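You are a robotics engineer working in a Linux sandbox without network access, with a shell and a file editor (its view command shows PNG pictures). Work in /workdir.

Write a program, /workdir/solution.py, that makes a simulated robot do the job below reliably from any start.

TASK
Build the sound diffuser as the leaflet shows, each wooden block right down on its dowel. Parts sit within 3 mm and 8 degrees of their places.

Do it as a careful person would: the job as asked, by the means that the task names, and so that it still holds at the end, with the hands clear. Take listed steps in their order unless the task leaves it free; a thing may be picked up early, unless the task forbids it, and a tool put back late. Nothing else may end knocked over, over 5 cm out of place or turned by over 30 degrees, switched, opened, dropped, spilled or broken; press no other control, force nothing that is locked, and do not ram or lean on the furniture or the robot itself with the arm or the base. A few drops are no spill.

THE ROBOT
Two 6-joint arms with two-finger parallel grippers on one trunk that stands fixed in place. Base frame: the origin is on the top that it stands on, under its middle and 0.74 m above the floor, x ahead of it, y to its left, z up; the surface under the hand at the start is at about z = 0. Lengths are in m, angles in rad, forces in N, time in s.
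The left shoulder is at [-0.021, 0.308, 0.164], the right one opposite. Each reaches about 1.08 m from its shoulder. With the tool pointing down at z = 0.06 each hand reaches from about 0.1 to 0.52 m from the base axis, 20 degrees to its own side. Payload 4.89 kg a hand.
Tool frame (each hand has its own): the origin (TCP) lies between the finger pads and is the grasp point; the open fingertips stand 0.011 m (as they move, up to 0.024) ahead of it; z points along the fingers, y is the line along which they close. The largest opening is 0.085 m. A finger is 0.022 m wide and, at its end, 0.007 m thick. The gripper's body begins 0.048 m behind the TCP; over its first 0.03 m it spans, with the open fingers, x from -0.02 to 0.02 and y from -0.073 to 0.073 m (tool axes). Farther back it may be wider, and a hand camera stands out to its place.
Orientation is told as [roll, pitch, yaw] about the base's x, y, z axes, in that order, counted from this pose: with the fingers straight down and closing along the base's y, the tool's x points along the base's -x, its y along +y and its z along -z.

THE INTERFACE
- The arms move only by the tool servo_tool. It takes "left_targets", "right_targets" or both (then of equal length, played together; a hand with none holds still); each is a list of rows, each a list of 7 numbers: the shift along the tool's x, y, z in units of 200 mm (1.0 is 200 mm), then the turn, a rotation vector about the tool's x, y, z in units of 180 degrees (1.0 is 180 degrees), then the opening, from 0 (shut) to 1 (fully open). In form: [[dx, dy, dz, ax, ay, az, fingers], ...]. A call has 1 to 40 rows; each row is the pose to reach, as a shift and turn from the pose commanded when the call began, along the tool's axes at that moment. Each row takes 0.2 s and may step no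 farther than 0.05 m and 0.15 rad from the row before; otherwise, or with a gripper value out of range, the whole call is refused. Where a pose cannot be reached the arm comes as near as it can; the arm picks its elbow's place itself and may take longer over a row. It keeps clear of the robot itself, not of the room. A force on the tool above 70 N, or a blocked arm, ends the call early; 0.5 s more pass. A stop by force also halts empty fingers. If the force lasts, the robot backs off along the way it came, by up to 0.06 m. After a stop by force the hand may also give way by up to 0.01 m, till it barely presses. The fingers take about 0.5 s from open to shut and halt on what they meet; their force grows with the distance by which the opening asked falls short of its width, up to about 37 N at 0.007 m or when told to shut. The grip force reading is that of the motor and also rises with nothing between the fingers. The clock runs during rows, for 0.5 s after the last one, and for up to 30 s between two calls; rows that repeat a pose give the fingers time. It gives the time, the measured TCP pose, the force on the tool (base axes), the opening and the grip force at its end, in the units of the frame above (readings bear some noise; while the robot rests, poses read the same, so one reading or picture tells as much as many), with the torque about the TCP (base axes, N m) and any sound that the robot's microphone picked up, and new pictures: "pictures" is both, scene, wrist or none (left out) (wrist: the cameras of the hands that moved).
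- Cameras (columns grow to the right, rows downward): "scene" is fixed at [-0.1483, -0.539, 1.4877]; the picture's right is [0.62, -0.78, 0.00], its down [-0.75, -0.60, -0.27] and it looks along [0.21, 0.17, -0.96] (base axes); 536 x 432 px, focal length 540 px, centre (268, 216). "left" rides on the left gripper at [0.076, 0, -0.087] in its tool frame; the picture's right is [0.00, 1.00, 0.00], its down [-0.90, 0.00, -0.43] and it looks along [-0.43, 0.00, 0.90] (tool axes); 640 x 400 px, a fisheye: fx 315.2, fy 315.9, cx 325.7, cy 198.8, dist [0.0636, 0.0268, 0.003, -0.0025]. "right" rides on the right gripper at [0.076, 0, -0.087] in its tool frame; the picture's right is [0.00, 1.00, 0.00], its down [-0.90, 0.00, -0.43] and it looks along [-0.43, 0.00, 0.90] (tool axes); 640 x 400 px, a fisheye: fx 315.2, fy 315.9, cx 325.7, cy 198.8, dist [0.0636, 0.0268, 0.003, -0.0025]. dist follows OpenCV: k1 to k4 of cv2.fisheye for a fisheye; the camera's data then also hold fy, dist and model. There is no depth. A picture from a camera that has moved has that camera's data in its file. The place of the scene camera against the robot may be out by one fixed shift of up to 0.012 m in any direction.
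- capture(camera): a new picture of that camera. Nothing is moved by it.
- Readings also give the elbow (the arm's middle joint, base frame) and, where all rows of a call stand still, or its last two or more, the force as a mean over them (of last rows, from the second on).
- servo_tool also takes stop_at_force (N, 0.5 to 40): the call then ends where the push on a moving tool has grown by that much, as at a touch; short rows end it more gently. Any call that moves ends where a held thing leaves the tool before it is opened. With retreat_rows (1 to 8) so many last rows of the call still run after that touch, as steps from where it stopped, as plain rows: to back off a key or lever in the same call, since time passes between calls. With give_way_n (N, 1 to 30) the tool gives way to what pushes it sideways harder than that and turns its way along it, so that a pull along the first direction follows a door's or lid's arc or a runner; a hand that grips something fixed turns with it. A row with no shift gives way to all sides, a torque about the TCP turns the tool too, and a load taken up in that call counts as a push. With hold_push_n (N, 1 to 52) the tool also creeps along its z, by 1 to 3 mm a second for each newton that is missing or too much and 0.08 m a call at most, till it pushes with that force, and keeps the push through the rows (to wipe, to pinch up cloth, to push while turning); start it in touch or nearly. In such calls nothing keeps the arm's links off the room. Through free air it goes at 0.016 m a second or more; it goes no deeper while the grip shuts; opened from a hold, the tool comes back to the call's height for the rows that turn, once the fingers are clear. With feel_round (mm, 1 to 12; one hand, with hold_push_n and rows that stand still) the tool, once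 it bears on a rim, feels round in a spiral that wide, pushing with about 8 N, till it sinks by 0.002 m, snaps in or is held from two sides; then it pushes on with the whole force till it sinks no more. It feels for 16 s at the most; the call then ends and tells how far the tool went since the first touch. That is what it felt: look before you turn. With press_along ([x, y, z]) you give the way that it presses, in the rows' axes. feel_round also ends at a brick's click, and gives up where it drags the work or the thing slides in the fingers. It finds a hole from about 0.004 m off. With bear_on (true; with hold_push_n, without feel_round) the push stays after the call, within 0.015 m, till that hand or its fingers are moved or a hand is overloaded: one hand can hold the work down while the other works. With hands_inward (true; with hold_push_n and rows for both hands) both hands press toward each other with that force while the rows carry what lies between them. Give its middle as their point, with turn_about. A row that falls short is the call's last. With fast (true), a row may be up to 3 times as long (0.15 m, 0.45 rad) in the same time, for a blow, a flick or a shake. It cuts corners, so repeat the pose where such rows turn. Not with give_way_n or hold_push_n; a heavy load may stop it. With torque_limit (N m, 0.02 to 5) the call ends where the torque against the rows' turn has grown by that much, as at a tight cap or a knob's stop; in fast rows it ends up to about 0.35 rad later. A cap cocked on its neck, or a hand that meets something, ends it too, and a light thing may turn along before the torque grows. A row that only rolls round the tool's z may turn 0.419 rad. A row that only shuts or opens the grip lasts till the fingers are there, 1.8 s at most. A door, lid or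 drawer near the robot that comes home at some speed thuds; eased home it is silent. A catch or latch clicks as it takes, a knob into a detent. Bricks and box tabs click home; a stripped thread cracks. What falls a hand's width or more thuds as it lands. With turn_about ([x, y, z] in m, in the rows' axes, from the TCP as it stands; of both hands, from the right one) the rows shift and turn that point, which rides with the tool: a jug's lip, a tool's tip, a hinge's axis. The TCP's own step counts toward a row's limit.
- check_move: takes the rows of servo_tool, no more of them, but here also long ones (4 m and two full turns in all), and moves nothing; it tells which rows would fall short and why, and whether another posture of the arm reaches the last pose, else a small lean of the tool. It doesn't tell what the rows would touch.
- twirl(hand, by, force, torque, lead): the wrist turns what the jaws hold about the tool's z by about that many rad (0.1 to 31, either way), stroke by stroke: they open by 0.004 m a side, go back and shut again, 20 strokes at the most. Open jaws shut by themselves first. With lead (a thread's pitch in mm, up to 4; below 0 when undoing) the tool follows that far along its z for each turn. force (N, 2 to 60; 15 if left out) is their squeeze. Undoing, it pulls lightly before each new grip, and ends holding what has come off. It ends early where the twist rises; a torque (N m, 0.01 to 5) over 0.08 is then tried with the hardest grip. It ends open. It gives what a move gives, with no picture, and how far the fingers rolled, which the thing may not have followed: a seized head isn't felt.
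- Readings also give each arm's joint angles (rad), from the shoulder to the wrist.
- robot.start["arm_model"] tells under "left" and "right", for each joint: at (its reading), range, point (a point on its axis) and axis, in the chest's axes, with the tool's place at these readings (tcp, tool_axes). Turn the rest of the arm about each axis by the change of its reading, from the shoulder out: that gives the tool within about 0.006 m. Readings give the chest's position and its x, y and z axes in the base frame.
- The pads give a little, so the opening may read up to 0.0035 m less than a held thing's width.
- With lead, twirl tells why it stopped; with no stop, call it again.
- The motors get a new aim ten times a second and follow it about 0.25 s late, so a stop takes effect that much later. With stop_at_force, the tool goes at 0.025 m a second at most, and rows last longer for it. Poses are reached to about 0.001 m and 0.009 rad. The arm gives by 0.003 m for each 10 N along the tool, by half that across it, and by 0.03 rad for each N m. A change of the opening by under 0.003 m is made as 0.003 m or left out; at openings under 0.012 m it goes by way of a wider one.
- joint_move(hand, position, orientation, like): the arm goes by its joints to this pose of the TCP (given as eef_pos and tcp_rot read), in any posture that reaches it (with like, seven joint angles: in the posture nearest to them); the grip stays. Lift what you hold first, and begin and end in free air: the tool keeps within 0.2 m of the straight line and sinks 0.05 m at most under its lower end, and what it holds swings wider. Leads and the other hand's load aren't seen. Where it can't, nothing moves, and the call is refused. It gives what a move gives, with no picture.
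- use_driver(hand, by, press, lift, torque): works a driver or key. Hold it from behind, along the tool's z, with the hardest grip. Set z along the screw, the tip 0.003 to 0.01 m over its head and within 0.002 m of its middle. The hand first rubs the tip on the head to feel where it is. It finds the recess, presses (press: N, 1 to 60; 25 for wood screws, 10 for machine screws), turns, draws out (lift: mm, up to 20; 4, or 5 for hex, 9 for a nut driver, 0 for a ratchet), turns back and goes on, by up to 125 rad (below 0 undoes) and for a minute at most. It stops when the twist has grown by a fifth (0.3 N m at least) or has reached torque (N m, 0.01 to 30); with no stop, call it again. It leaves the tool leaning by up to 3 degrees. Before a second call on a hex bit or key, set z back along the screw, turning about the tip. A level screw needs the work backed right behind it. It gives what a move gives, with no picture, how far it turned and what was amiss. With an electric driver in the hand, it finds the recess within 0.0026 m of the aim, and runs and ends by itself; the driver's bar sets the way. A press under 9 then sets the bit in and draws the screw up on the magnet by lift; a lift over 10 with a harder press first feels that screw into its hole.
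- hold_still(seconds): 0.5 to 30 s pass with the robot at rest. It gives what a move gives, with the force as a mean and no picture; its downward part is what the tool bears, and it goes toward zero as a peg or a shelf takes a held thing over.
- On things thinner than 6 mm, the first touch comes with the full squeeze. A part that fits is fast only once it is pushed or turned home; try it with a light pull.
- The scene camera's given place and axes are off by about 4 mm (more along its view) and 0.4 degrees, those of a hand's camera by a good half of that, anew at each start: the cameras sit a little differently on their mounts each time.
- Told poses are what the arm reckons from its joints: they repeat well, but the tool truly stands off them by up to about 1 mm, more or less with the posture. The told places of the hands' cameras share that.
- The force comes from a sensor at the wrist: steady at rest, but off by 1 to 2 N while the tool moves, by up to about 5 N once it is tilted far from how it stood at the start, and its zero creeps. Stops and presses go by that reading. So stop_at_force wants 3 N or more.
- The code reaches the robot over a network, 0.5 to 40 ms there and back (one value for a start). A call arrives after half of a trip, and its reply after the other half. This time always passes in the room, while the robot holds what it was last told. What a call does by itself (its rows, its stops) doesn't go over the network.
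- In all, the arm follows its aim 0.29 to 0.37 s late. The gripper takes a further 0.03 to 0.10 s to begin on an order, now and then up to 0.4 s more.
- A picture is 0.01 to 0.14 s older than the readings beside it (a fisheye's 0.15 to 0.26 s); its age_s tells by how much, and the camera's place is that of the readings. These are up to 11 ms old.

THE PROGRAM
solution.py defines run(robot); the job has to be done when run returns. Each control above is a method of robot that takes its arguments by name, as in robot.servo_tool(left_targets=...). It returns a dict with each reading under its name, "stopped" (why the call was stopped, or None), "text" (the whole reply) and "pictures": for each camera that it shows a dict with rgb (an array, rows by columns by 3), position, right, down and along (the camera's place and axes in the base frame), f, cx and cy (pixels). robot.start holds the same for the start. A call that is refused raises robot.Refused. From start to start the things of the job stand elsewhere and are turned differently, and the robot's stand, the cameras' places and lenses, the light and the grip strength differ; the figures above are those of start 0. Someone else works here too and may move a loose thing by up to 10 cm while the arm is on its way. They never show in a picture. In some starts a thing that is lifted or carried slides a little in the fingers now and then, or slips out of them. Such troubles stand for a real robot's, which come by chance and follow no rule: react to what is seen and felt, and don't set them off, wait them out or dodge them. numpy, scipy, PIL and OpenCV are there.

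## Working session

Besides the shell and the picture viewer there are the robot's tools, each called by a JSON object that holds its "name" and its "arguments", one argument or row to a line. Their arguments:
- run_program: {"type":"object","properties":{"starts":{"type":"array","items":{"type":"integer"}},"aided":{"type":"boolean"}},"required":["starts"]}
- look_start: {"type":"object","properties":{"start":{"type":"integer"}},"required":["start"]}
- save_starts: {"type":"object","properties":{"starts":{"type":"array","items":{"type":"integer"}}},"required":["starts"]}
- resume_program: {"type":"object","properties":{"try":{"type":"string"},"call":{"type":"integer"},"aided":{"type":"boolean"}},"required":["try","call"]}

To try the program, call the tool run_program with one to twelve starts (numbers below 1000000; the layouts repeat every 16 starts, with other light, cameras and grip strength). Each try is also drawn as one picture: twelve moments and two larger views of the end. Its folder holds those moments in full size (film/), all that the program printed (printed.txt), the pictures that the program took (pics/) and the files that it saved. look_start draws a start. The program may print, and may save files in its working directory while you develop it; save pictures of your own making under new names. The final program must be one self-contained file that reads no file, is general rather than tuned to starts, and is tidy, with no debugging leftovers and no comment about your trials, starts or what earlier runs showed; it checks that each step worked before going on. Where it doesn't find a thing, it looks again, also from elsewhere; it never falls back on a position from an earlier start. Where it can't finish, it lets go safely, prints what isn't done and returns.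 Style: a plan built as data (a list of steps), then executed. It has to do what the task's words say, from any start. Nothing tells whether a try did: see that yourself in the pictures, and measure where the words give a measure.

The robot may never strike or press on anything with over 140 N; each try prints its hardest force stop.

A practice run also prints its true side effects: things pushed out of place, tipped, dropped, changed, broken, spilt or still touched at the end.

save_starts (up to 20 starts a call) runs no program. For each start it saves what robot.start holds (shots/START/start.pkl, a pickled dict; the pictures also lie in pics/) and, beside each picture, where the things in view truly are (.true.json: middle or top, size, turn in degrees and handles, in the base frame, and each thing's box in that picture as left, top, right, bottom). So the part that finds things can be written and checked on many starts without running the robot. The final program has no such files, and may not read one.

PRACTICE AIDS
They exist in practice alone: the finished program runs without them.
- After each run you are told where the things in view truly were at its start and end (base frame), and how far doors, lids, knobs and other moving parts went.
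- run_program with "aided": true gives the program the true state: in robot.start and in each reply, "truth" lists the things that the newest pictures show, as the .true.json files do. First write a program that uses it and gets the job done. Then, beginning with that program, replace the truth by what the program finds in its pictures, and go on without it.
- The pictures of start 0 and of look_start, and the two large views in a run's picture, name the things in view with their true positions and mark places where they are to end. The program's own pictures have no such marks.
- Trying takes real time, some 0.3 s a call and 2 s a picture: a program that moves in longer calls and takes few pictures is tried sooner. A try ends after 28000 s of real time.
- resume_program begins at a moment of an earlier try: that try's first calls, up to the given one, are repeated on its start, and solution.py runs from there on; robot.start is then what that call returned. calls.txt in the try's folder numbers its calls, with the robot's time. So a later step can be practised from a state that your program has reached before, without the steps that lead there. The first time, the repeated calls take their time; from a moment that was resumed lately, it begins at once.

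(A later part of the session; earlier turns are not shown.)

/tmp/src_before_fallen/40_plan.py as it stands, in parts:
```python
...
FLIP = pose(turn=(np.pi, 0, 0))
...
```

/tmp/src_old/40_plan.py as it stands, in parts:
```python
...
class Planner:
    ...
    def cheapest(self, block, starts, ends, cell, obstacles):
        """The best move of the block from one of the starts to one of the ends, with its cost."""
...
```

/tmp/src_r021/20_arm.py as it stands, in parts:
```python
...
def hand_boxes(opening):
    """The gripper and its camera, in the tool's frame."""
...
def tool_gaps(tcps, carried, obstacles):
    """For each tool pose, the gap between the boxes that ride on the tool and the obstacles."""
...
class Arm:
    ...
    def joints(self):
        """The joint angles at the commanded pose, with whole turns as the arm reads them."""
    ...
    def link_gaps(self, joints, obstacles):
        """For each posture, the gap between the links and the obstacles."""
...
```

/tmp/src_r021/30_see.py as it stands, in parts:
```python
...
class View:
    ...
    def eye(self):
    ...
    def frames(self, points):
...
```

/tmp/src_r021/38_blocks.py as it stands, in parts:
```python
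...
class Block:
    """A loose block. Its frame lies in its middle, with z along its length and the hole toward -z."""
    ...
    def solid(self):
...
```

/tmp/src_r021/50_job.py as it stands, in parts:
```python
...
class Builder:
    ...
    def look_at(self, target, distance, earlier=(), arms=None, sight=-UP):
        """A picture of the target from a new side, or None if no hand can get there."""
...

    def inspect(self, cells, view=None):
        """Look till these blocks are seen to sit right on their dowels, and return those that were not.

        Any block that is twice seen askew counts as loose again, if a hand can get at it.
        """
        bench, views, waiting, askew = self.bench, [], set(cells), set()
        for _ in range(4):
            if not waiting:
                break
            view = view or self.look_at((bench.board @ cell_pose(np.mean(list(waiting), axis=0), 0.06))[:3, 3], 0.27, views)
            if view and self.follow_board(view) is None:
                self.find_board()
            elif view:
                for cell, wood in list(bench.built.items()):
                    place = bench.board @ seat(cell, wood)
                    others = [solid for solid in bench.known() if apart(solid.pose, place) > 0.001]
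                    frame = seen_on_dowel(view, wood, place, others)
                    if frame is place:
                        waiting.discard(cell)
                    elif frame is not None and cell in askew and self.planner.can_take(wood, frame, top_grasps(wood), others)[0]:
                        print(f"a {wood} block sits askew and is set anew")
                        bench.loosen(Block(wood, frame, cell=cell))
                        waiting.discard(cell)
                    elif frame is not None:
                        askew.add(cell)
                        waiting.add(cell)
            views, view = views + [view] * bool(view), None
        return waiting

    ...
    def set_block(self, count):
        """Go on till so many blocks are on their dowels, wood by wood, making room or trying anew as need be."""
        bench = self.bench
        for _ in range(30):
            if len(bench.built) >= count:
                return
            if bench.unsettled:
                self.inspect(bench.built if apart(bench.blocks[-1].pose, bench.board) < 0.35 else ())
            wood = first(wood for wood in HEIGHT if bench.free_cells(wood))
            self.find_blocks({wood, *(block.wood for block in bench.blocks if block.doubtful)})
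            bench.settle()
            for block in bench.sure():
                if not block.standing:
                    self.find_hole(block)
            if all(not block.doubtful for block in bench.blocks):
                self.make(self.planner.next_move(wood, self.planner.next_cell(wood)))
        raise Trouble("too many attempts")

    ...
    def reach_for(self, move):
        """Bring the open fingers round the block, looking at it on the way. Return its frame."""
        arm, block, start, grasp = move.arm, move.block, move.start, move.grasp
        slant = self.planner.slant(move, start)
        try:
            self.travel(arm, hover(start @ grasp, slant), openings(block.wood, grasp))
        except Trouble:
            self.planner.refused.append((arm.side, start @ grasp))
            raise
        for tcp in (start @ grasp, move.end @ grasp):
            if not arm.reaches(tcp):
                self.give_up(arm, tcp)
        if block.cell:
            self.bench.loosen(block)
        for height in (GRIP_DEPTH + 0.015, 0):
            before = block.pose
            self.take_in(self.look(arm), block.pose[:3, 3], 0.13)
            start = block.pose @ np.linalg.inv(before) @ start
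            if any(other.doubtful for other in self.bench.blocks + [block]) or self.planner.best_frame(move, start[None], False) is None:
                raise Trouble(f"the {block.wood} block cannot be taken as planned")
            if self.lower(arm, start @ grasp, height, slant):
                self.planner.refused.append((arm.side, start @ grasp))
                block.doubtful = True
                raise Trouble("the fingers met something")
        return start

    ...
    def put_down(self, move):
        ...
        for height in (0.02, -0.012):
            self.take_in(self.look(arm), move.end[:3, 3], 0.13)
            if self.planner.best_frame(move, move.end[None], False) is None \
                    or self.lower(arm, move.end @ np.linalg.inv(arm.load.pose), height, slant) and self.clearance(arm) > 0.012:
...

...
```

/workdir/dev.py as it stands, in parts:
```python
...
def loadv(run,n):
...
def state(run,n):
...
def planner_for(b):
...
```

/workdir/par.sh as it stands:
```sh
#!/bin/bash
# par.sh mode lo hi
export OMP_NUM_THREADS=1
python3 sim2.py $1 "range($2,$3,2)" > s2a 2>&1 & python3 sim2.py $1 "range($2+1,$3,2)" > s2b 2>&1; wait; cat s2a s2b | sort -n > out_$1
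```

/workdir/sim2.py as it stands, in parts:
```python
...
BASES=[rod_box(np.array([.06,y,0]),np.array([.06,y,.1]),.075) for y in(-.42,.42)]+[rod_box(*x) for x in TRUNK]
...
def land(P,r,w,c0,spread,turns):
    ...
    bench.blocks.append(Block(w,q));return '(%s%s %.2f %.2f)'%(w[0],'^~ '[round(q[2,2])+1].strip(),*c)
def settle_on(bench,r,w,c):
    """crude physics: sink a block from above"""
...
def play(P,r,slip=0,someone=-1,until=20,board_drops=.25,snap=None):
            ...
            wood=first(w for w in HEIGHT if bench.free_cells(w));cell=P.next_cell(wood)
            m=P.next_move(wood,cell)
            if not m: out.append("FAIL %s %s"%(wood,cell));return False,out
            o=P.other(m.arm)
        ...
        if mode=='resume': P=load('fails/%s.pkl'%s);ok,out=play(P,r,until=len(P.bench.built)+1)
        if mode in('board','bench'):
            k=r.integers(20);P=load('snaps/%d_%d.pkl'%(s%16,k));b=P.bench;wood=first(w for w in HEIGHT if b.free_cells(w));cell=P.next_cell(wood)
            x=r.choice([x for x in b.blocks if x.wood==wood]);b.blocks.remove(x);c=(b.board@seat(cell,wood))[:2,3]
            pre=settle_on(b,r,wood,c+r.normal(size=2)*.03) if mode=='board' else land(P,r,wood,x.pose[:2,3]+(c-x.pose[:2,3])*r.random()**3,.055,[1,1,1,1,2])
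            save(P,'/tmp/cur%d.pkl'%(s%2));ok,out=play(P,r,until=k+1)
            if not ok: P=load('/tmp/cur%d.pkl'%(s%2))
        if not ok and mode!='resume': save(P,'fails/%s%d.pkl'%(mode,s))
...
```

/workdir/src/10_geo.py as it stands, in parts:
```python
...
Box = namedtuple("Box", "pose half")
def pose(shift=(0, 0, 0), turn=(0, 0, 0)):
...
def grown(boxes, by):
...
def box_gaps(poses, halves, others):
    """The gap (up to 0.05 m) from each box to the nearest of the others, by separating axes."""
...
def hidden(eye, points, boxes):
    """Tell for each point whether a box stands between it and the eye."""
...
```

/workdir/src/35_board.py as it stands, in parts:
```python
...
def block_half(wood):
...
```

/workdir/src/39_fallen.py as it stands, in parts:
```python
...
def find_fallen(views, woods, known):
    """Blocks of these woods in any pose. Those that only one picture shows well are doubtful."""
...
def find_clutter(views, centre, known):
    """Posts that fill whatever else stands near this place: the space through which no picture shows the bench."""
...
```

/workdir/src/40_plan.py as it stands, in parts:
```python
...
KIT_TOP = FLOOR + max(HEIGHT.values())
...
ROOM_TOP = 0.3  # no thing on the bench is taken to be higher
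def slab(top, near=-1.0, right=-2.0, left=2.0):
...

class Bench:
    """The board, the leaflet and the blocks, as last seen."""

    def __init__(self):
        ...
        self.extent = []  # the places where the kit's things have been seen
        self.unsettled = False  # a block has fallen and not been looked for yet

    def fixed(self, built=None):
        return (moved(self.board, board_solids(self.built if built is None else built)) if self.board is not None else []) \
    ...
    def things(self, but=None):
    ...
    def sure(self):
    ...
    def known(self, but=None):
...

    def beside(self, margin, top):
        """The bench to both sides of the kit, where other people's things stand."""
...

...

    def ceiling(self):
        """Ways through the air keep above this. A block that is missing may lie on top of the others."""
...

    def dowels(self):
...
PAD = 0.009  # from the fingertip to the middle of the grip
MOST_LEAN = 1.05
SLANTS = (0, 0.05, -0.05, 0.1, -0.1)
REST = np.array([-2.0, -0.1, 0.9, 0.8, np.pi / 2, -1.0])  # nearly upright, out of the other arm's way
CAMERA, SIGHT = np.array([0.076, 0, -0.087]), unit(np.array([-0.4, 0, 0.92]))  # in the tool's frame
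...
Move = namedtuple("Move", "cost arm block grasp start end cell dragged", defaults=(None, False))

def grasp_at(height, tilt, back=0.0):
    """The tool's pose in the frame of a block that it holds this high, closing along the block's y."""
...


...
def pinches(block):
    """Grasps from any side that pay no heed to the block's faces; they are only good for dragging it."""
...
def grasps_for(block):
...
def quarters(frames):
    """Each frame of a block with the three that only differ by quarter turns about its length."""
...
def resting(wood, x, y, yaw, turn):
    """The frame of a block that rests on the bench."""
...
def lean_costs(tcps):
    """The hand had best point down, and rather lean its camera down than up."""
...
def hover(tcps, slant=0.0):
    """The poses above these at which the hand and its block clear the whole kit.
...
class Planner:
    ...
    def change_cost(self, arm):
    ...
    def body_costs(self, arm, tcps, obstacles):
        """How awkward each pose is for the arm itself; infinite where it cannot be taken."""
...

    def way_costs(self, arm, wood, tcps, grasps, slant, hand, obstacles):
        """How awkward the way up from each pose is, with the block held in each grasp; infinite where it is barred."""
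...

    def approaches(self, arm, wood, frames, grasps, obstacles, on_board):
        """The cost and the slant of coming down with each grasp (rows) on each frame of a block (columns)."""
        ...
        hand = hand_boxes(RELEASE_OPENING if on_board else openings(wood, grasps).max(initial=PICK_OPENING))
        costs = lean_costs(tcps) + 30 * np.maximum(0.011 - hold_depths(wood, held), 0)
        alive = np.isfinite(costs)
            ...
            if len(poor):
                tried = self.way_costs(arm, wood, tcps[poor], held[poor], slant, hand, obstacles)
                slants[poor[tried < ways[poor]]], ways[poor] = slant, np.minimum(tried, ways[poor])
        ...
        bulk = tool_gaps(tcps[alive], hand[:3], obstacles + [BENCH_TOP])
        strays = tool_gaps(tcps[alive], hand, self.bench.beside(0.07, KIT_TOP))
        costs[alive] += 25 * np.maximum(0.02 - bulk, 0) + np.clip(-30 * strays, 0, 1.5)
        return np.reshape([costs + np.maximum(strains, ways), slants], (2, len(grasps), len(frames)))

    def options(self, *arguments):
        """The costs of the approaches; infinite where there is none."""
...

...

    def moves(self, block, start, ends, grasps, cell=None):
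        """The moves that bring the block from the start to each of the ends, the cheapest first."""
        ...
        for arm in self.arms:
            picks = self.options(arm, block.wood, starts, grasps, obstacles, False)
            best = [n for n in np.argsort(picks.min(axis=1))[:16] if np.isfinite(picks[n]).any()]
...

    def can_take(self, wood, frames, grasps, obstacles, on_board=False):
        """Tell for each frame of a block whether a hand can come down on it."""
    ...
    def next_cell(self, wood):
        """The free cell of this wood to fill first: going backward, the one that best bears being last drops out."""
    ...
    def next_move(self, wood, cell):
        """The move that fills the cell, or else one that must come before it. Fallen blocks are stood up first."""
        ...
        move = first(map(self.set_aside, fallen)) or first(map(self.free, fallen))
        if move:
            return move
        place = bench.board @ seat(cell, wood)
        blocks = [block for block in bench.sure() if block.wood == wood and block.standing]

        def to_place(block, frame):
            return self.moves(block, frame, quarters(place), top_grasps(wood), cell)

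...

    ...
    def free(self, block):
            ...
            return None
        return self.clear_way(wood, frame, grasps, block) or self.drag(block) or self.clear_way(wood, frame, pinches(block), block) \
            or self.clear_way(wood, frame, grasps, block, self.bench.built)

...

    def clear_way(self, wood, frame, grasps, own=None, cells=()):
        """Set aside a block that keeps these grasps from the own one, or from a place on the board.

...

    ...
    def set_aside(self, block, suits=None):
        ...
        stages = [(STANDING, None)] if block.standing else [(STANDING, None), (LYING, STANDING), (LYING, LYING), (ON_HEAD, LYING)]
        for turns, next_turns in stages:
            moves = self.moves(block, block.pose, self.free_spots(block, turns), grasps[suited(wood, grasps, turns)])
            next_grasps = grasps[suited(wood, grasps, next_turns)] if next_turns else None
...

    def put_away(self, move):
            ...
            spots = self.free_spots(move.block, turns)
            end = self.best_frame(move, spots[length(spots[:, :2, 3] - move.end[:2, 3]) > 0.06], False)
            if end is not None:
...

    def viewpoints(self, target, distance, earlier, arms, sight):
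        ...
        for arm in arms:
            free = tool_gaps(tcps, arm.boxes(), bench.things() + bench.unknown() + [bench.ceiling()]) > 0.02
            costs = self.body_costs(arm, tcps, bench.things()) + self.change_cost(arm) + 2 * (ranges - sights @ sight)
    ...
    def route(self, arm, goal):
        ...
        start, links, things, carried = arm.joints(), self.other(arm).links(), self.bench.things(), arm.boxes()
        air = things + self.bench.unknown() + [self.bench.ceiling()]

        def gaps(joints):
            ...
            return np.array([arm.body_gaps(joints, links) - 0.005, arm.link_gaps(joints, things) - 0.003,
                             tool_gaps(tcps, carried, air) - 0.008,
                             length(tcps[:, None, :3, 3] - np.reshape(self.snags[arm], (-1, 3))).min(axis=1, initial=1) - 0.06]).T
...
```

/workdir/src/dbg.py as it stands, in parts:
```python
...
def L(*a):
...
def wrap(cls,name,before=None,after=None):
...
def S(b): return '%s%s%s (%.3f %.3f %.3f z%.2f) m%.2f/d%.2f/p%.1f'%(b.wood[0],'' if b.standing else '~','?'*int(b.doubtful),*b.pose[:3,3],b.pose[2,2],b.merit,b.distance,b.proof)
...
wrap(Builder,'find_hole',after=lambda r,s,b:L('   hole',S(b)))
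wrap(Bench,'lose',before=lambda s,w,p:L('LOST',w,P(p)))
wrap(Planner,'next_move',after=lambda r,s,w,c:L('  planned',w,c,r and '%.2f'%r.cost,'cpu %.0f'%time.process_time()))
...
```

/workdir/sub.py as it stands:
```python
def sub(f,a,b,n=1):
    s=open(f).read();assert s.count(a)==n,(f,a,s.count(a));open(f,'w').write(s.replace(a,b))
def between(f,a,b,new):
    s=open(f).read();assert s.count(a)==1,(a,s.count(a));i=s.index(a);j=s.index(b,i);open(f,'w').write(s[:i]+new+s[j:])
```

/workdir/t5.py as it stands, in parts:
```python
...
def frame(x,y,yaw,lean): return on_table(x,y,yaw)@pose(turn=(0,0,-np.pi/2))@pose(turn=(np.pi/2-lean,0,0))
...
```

View /workdir/v/a.png

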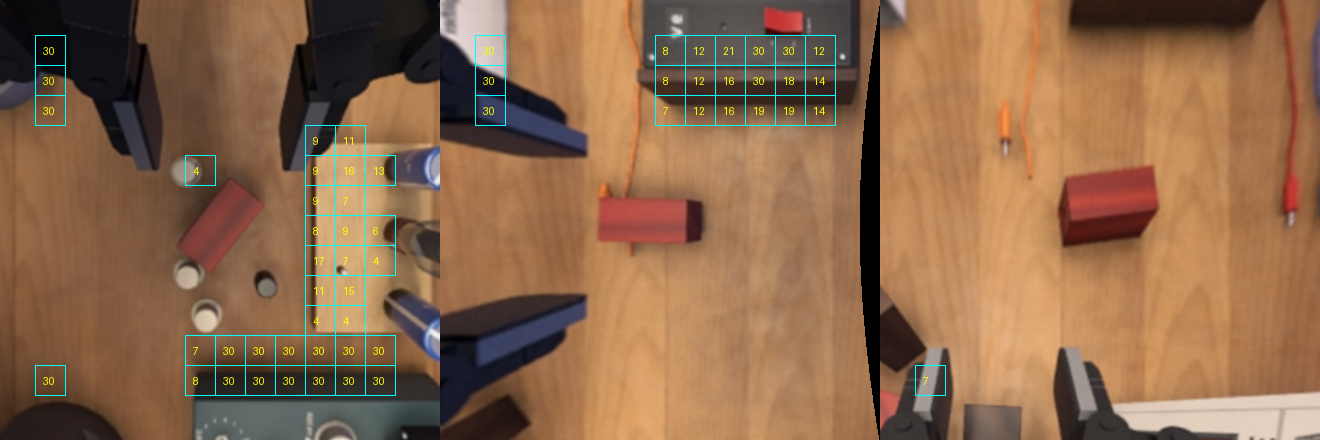

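```bash
cd /workdir; python3 - <<'E'
from sub import *
f='src/40_plan.py'
sub(f,"""        self.unsettled = False  # a block has fallen and not been looked for yet
""","""        self.unsettled = False  # a block has fallen and not been looked for yet
        self.strays, self.clutter = [], []  # blocks that have rolled away from the kit, and the things seen round them
""")
between(f,"    def beside(self, margin, top):","    def ceiling(self):",'''    def span(self, margin):
        """How far the kit reaches to the right and to the left. Beyond it stand other people's things."""
        ys = [y for _, y in self.extent]
        return [min(ys) - margin, max(ys) + margin]

    def unknown(self):
        """Where the hands must not go, for not having been looked at."""
        if not self.extent:
            return [slab(ROOM_TOP)]
        ys = self.span(0.2) + [block.pose[1, 3] + side for block in self.blocks if block in self.strays for side in (-0.16, 0.16)]
        return beside(ys, ROOM_TOP) + ([] if self.leaflet else [slab(ROOM_TOP, near=0.42)])

''')
sub(f,"""

class Bench:""",'''

def beside(ys, top):
    return [slab(top, left=min(ys)), slab(top, right=max(ys))]


class Bench:''')
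sub(f,"""        strays = tool_gaps(tcps[alive], hand, self.bench.beside(0.07, KIT_TOP))
        costs[alive] += 25 * np.maximum(0.02 - bulk, 0) + np.clip(-30 * strays, 0, 1.5)
""","""        fringe, clutter = (tool_gaps(tcps[alive], hand, boxes) for boxes in (beside(self.bench.span(0.07), KIT_TOP), self.bench.clutter))
        costs[alive] += 25 * np.maximum(0.02 - bulk, 0) + np.clip(-30 * fringe, 0, 1.5) + 200 * np.maximum(0.01 - clutter, 0)
""")
between(f,"    def way_costs(self","    def approaches(",'''    def way_costs(self, arm, tcps, grasps, slant, hand, load, obstacles):
        """How awkward the way up from each pose is, with any load held in each grasp; infinite where it is barred."""
        rises, worst = hover(tcps, slant) - tcps, np.zeros(len(tcps))
        for share in (1, 0.25, 0.5, 0.75, 0.08) + (0.03,) * bool(slant):
            alive = np.isfinite(worst)
            poses, near = tcps[alive] + share * rises[alive], obstacles if share > 0.05 else self.bench.dowels()
            gaps = tool_gaps(poses @ np.linalg.inv(grasps[alive]), grown(load, -0.004 * (share < 0.1)), near) + 0.002 if load else 1
            free = np.minimum(gaps, tool_gaps(poses, hand, obstacles)) > 0.006 * bool(slant) * (share > 0.1)
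            worst[alive] = np.where(free, np.maximum(worst[alive], self.body_costs(arm, poses, obstacles)), np.inf)
        return worst + 2 * abs(slant)

''')
sub(f,"def approaches(self, arm, wood, frames, grasps, obstacles, on_board):","def approaches(self, arm, wood, frames, grasps, obstacles, on_board=False, dragged=False):")
sub(f,"""        costs = lean_costs(tcps) + 30 *""","""        load = [] if dragged else [Box(np.eye(4), block_half(wood))]
        costs = lean_costs(tcps) + 30 *""")
sub(f,"self.way_costs(arm, wood, tcps[poor], held[poor], slant, hand, obstacles)","self.way_costs(arm, tcps[poor], held[poor], slant, hand, load, obstacles)")
between(f,"    def options(self, *arguments):","    def moves(self",'''    def options(self, *arguments, **kind):
        """The costs of the approaches; infinite where there is none."""
        return self.approaches(*arguments, **kind)[0]

    def approaches_for(self, move, frames, on_board=False):
        """The costs and the slants with which the move's arm and grasp come down on these frames of its block."""
        return self.approaches(move.arm, move.block.wood, frames, move.grasp[None], self.bench.things(move.block), on_board, move.dragged)[:, 0]

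    def slant(self, move, frame):
        return self.approaches_for(move, frame[None])[1, 0]

    def best_frame(self, move, frames, on_board=False):
        """The frame for the block that suits the move best, or None."""
        costs, _ = self.approaches_for(move, frames, on_board)
        return frames[costs.argmin()] if np.isfinite(costs).any() else None

''')
sub(f,"picks = self.options(arm, block.wood, starts, grasps, obstacles, False)","picks = self.options(arm, block.wood, starts, grasps, obstacles)")
between(f,"        return self.clear_way(wood, frame, grasps, block) or self.drag(block)","    def clear_way(",'''        return self.clear_way(wood, frame, grasps, block) \\
            or self.drag(block, np.concatenate(quarters(np.eye(4))[:, None] @ grasps)) or self.drag(block, pinches(block)) \\
            or self.clear_way(wood, frame, pinches(block), block) or self.clear_way(wood, frame, grasps, block, self.bench.built)

    def drag(self, block, grasps):
        """A move that drags the block a little way, to where it can be taken."""
        wood, obstacles = block.wood, self.bench.things(block)
        grasps = grasps[np.isfinite([self.options(arm, wood, block.pose[None], grasps, obstacles, dragged=True) for arm in self.arms]).any(axis=(0, 2))]
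        if not len(grasps):
            return None
        shifts = [distance * np.array([np.cos(way), np.sin(way), 0]) for distance in (0.05, 0.08) for way in np.radians(range(0, 360, 30))]
        ways = np.array([[pose(share * shift) @ block.pose for share in (0, 0.25, 0.5, 0.75, 1)] for shift in shifts])
        room = tool_gaps(ways.reshape(-1, 4, 4), [Box(np.eye(4), block.solid.half)], obstacles).reshape(len(ways), -1)
        ways = ways[(room > np.minimum(room[:, :1] - 0.001, 0.004)).all(axis=1) & (room[:, -1] > 0.004)]
        moves = []
        for arm, way in product(self.arms, ways[self.can_take(wood, ways[:, -1], grasps_for(block), obstacles)]):
            costs = self.options(arm, wood, way, grasps, obstacles, dragged=True).sum(axis=1)
            if np.isfinite(costs).any():
                moves.append(Move(costs.min() + self.change_cost(arm), arm, block, grasps[costs.argmin()], way[0], way[-1], dragged=True))
        return cheapest(moves)

''')
sub(f,'''def grasp_at(''','''def cheapest(moves):
    return min(moves, key=lambda move: move.cost, default=None)


def grasp_at(''')
sub(f,"""        for turns, next_turns in stages:
            moves =""","""        choices = []
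        for turns, next_turns in stages:
            moves =""")
sub(f,"""            if move:
                return move
        return None

    def put_away""","""            if move:
                choices.append(move._replace(cost=move.cost + 2 * bool(next_turns)))
                if move.cost < AWKWARD:
                    break
        return cheapest(choices)

    def put_away""")
sub(f,"MOST_LEAN = 1.05\n","MOST_LEAN = 1.05\nAWKWARD = 4.0  # a move that costs more is worth a detour\n")
sub(f,"> 0.06], False)","> 0.06])")
sub(f,"""        air = things + self.bench.unknown() + [self.bench.ceiling()]
""","""        barriers = things + [self.bench.ceiling()], self.bench.unknown(), self.bench.clutter
""")
sub(f,"tool_gaps(tcps, carried, air) - 0.008,","*(tool_gaps(tcps, carried, boxes) - 0.008 for boxes in barriers),")
sub(f,"bench.things() + bench.unknown() + [bench.ceiling()]) > 0.02","bench.things() + bench.unknown() + bench.clutter + [bench.ceiling()]) > 0.02")
f='src/50_job.py'
sub(f,"start[None], False) is None","start[None]) is None")
sub(f,"move.end[None], False) is None","move.end[None]) is None")
sub(f,"""    def inspect(self, cells""",'''    def look_round(self, block):
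        """See what else stands near a block that has rolled away from the kit, before a hand goes there."""
        bench, views = self.bench, []
        for _ in range(5):
            views += filter(None, [self.look_at(block.pose[:3, 3], 0.36, views)])
        if views:
            bench.clutter = find_clutter(views, block.pose[:2, 3], bench.known())
            bench.strays.append(block)

    def inspect(self, cells''')
sub(f,"""            for block in bench.sure():
                if not block.standing:
""","""            right, left = bench.span(0.03)
            for block in bench.sure():
                if not right < block.pose[1, 3] < left and block not in bench.strays:
                    self.look_round(block)
                if not block.standing:
""")
sub('src/dbg.py',"wrap(Bench,'lose'","wrap(Builder,'look_round',after=lambda r,s,b:L('   CLUTTER',S(b),len(s.bench.clutter)))\nwrap(Bench,'lose'")
E
grep -n "grown(" src/[0-9]*.py | head; cat > t54.py <<'E'
src=open('/workdir/sim2.py').read().split("if __name__")[0];exec(src)
r=np.random.default_rng(0)
v,b,P=state('021_start79',152);vs=[loadv('021_start79',n)[0] for n in range(144,148)]
b.built=dict(b.built);x=[x for x in b.blocks if not x.standing][0]
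b.clutter=find_clutter(vs,x.pose[:2,3],b.known());b.strays=[x]
t=time.time();m=P.next_move('padauk',P.next_cell('padauk'));print(m and (m.cost,m.arm.side,(m.start@m.grasp)[:3,2],m.end[:3,2:].T,tool_gaps((m.start@m.grasp)[None],hand_boxes(.058),b.clutter)),time.time()-t)
print(play(P,r,until=len(b.built)+1))
v,b,P=state('021_start67',239);vs=[loadv('021_start67',n)[0] for n in range(129,134)]
b.blocks+=find_fallen(vs,['walnut'],loadv('021_start67',134)[1].known());print(b.blocks[-1].pose)
for flip in (0,1):
    import copy
    b2=copy.copy(b);b2.built=dict(b.built);b2.blocks=[Block('walnut',b.blocks[-1].pose@(FLIP if flip else np.eye(4)))];P=planner_for(b2)
    t=time.time();m=P.next_move('walnut',P.next_cell('walnut'));print(m and (m.cost,m.dragged,m.arm.side,(m.start@m.grasp)[:3,2:].T,m.end[:3,2:].T,P.slant(m,m.start)),time.time()-t)
    print(play(P,r,until=20))
E
OMP_NUM_THREADS=1 python3 t54.py
```

```text
src/10_geo.py:129:def grown(boxes, by):
src/30_see.py:126:        points = edges[view.sees(out_of(frame, edges), grown(moved(frame, solids), -0.001) + others).all(-1)]
src/40_plan.py:255:            gaps = tool_gaps(poses @ np.linalg.inv(grasps[alive]), grown(load, -0.004 * (share < 0.1)), near) + 0.002 if load else 1
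(np.float64(3.500003567290775), 'right', array([-0.,  0., -1.]), array([[-1.    ,  0.    ,  0.    ],
       [ 0.2161, -0.0663,  0.02  ]]), array([0.0149])) 8.7954843044281
(True, ['p>~', 'p>', 'w>', 'w>', 'w>', 'p', 't 29'])
[[-0.     -0.9865  0.1636  0.5172]
 [-0.      0.1636  0.9865 -0.2625]
 [-1.     -0.     -0.      0.02  ]
 [ 0.      0.      0.      1.    ]]
(np.float64(1.1311682632304692), False, 'left', array([[-0.0909, -0.5481, -0.8315],
       [ 0.5238, -0.2228,  0.0389]]), array([[ 0.    ,  0.    ,  1.    ],
       [ 0.4333, -0.158 ,  0.0525]]), np.float64(0.05)) 8.296441078186035
(True, ['wL/>', 'w', 't 9'])
(np.float64(2.240949127349697), False, 'right', array([[-0.0319, -0.1925, -0.9808],
       [ 0.5244, -0.2189,  0.0334]]), array([[-0.866 , -0.5   ,  0.    ],
       [ 0.4333, -0.158 ,  0.02  ]]), np.float64(-0.05)) 3.929166555404663
(True, ['w/>~', 'w>', 'w', 't 12'])
```

```bash
cd /workdir; python3 - <<'E'
from sub import *
sub('sim2.py',"def settle_on(",'''def roll(P,r,w,c0):
    bench=P.bench
    while True:
        a=r.uniform(0,6.28);d=.095*np.exp(r.normal()*.5);yaw=r.uniform(-3.14,3.14);turn=r.choice([0,1,1,1,1,1,1,2])*np.pi/2;gap=.015*r.random()**2
        for dd in np.arange(d,0,-.002):
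            c=c0+dd*np.array([np.cos(a),np.sin(a)]);q=resting(w,*c,yaw,turn)
            behind=hidden(np.array([*c0,.02]),np.array([[*c,.02]]),bench.leaflet.solids)[0]
            if -.06<c[0]<.6 and not behind and box_gaps(q[None],block_half(w)[None],bench.things()+BASES)[0]>gap and min(x.link_gaps(x.joints()[None],[Box(q,block_half(w))])[0] for x in P.arms)>0:
                bench.blocks.append(Block(w,q));return '(%s%s %.2f %.2f)'%(w[0],'^~ '[round(q[2,2])+1].strip(),*c)
def settle_on(''')
sub('sim2.py',"if mode in('board','bench'):","if mode in('board','bench','roll'):")
sub('sim2.py',"if mode=='board' else land(","if mode=='board' else roll(P,r,wood,x.pose[:2,3]+(c-x.pose[:2,3])*r.random()*(r.random()<.4)) if mode=='roll' else land(")
sub('sim2.py',"            m=P.next_move(wood,cell)\n","            lo,hi=bench.span(.03);bench.strays=[x for x in bench.blocks if not lo<x.pose[1,3]<hi];m=P.next_move(wood,cell)\n")
sub('sim2.py',"ok,out=play(P,r,until=k+1)\n","x=b.blocks[-1];ok,out=play(P,r,until=k+1)\n            if ok and x in b.blocks and not x.standing: ok=False;out.append('LEFT')\n")
E
ls snaps | wc -l; ls -la snaps | tail -2; (./par.sh roll 0 200 > /dev/null 2>&1 &) ; sleep 570; cat s2a s2b | wc -l; grep -h "BAD\|Error" s2a s2b | cut -c1-150
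```

```text
320
-rw-r--r--  1 agent agent  3928 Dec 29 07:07 9_8.pkl
-rw-r--r--  1 agent agent  3772 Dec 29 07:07 9_9.pkl
108
23 L7 BAD (m~ 0.11 -0.33) m t 5 LEFT
63 L15 BAD (c~ 0.16 -0.42) FAIL cherry (2, 0)
```

```bash
cd /workdir; sleep 480; cat s2a s2b | wc -l; grep -h "BAD\|Error" s2a s2b | cut -c1-150; grep -h "DRAG\|UNBUILD\|NR" s2a s2b | cut -c1-110; cat t46.py plot.py
```

```text
200
23 L7 BAD (m~ 0.11 -0.33) m t 5 LEFT
63 L15 BAD (c~ 0.16 -0.42) FAIL cherry (2, 0)
38 L6 ok (m~ 0.16 -0.48) DRAGm5 m>~ mL> mL t 10
42 L10 ok (m~ 0.19 -0.37) DRAGm5 m>~ m/> m t 9
74 L10 ok (m~ 0.19 -0.37) DRAGm5 m>~ m> m t 10
186 L10 ok (m~ 0.15 -0.21) DRAGm5 m> m t 18
31 L15 ok (p~ 0.15 -0.54) UNBUILD c> p>~ p> c p t 14
src=open('sim2.py').read();exec(src[:src.rindex("if __name__")])
for n in sys.argv[1:]:
    P=load('fails/%s.pkl'%n);b=P.bench;x=[x for x in b.blocks if not x.standing][0];G=all_grasps(x.wood);obs=b.things(x)
    print(n,x.pose[:3,3],x.pose[2,:3],'range',P.shoulder_range(P.arms[0],b.things()),P.shoulder_range(P.arms[0],obs))
    tcps=(quarters(x.pose)@G[:,None]).reshape(-1,4,4);hand=hand_boxes(PICK_OPENING)
    l=np.isfinite(lean_costs(tcps));ok=l&(tool_gaps(tcps,hand,obs+b.dowels()+[BENCH_TOP])>.0025);print(' lean',l.sum(),'hand',ok.sum())
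    for a in P.arms:
        bc=np.isfinite(P.body_costs(a,tcps[ok],obs));c=P.options(a,x.wood,quarters(x.pose),G,obs,False)
        print(' ',a.side,'body',bc.sum(),'way',np.isfinite(c).sum(),[np.isfinite(c[suited(x.wood,G,t)]).sum() for t in (STANDING,LYING,ON_HEAD)],[len(P.moves(x,x.pose,P.free_spots(x,t),G[suited(x.wood,G,t)])) for t in (STANDING,LYING,ON_HEAD)])
    m=P.set_aside(x)
    if m: print('  ->',m.arm.side,m.end[:3,3],m.end[2,2])
src=open('sim2.py').read();exec(src[:src.rindex("if __name__")])
COL=dict(maple=(240,220,160),cherry=(220,140,70),padauk=(200,60,50),walnut=(110,80,70))
def plot(P,title='',S=600):
    b=P.bench;im=Image.new('RGB',(520,400),'white');d=ImageDraw.Draw(im);y0=b.board[1,3]
    uv=lambda p:(260-(p[1]-y0+.1)*S,370-p[0]*S)
    def hull(B,col,out='black'):
        pts=np.array([uv(out_of(B.pose,np.array(s)*B.half)) for s in product((-1,1),repeat=3)],np.float32);d.polygon([tuple(p[0]) for p in cv2.convexHull(pts)],fill=col,outline=out)
    hull(b.leaflet.solids[1],(230,230,255));hull(b.fixed({})[0],(170,170,170))
    for c,r in (((.06,-.42),.075),((.06,.42),.075),((0,0),.05)): u,v=uv(c);d.ellipse((u-r*S,v-r*S,u+r*S,v+r*S),fill=(120,160,220))
    for c,w in b.built.items(): hull(Box(b.board@seat(c,w),block_half(w)),COL[w])
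    for x in sorted(b.blocks,key=lambda x:x.pose[2,3]):
        hull(x.solid,COL[x.wood],'black' if x.standing else 'lime')
        if not x.standing: u,v=uv(out_of(x.pose,UP*x.solid.half[2]));d.ellipse((u-2,v-2,u+2,v+2),fill='lime')
    d.text((4,4),title,fill='black');return im
if __name__=='__main__': sheet([plot(load('fails/%s.pkl'%n),n) for n in sys.argv[1:]],3)
```

```bash
cd /workdir; rm -rf /tmp/src_r022; cp -r src /tmp/src_r022; ./build.sh src/dbg.py; python3 -c "import ast;ast.parse(open('solution.py').read())"
```

```text
(no output)
```

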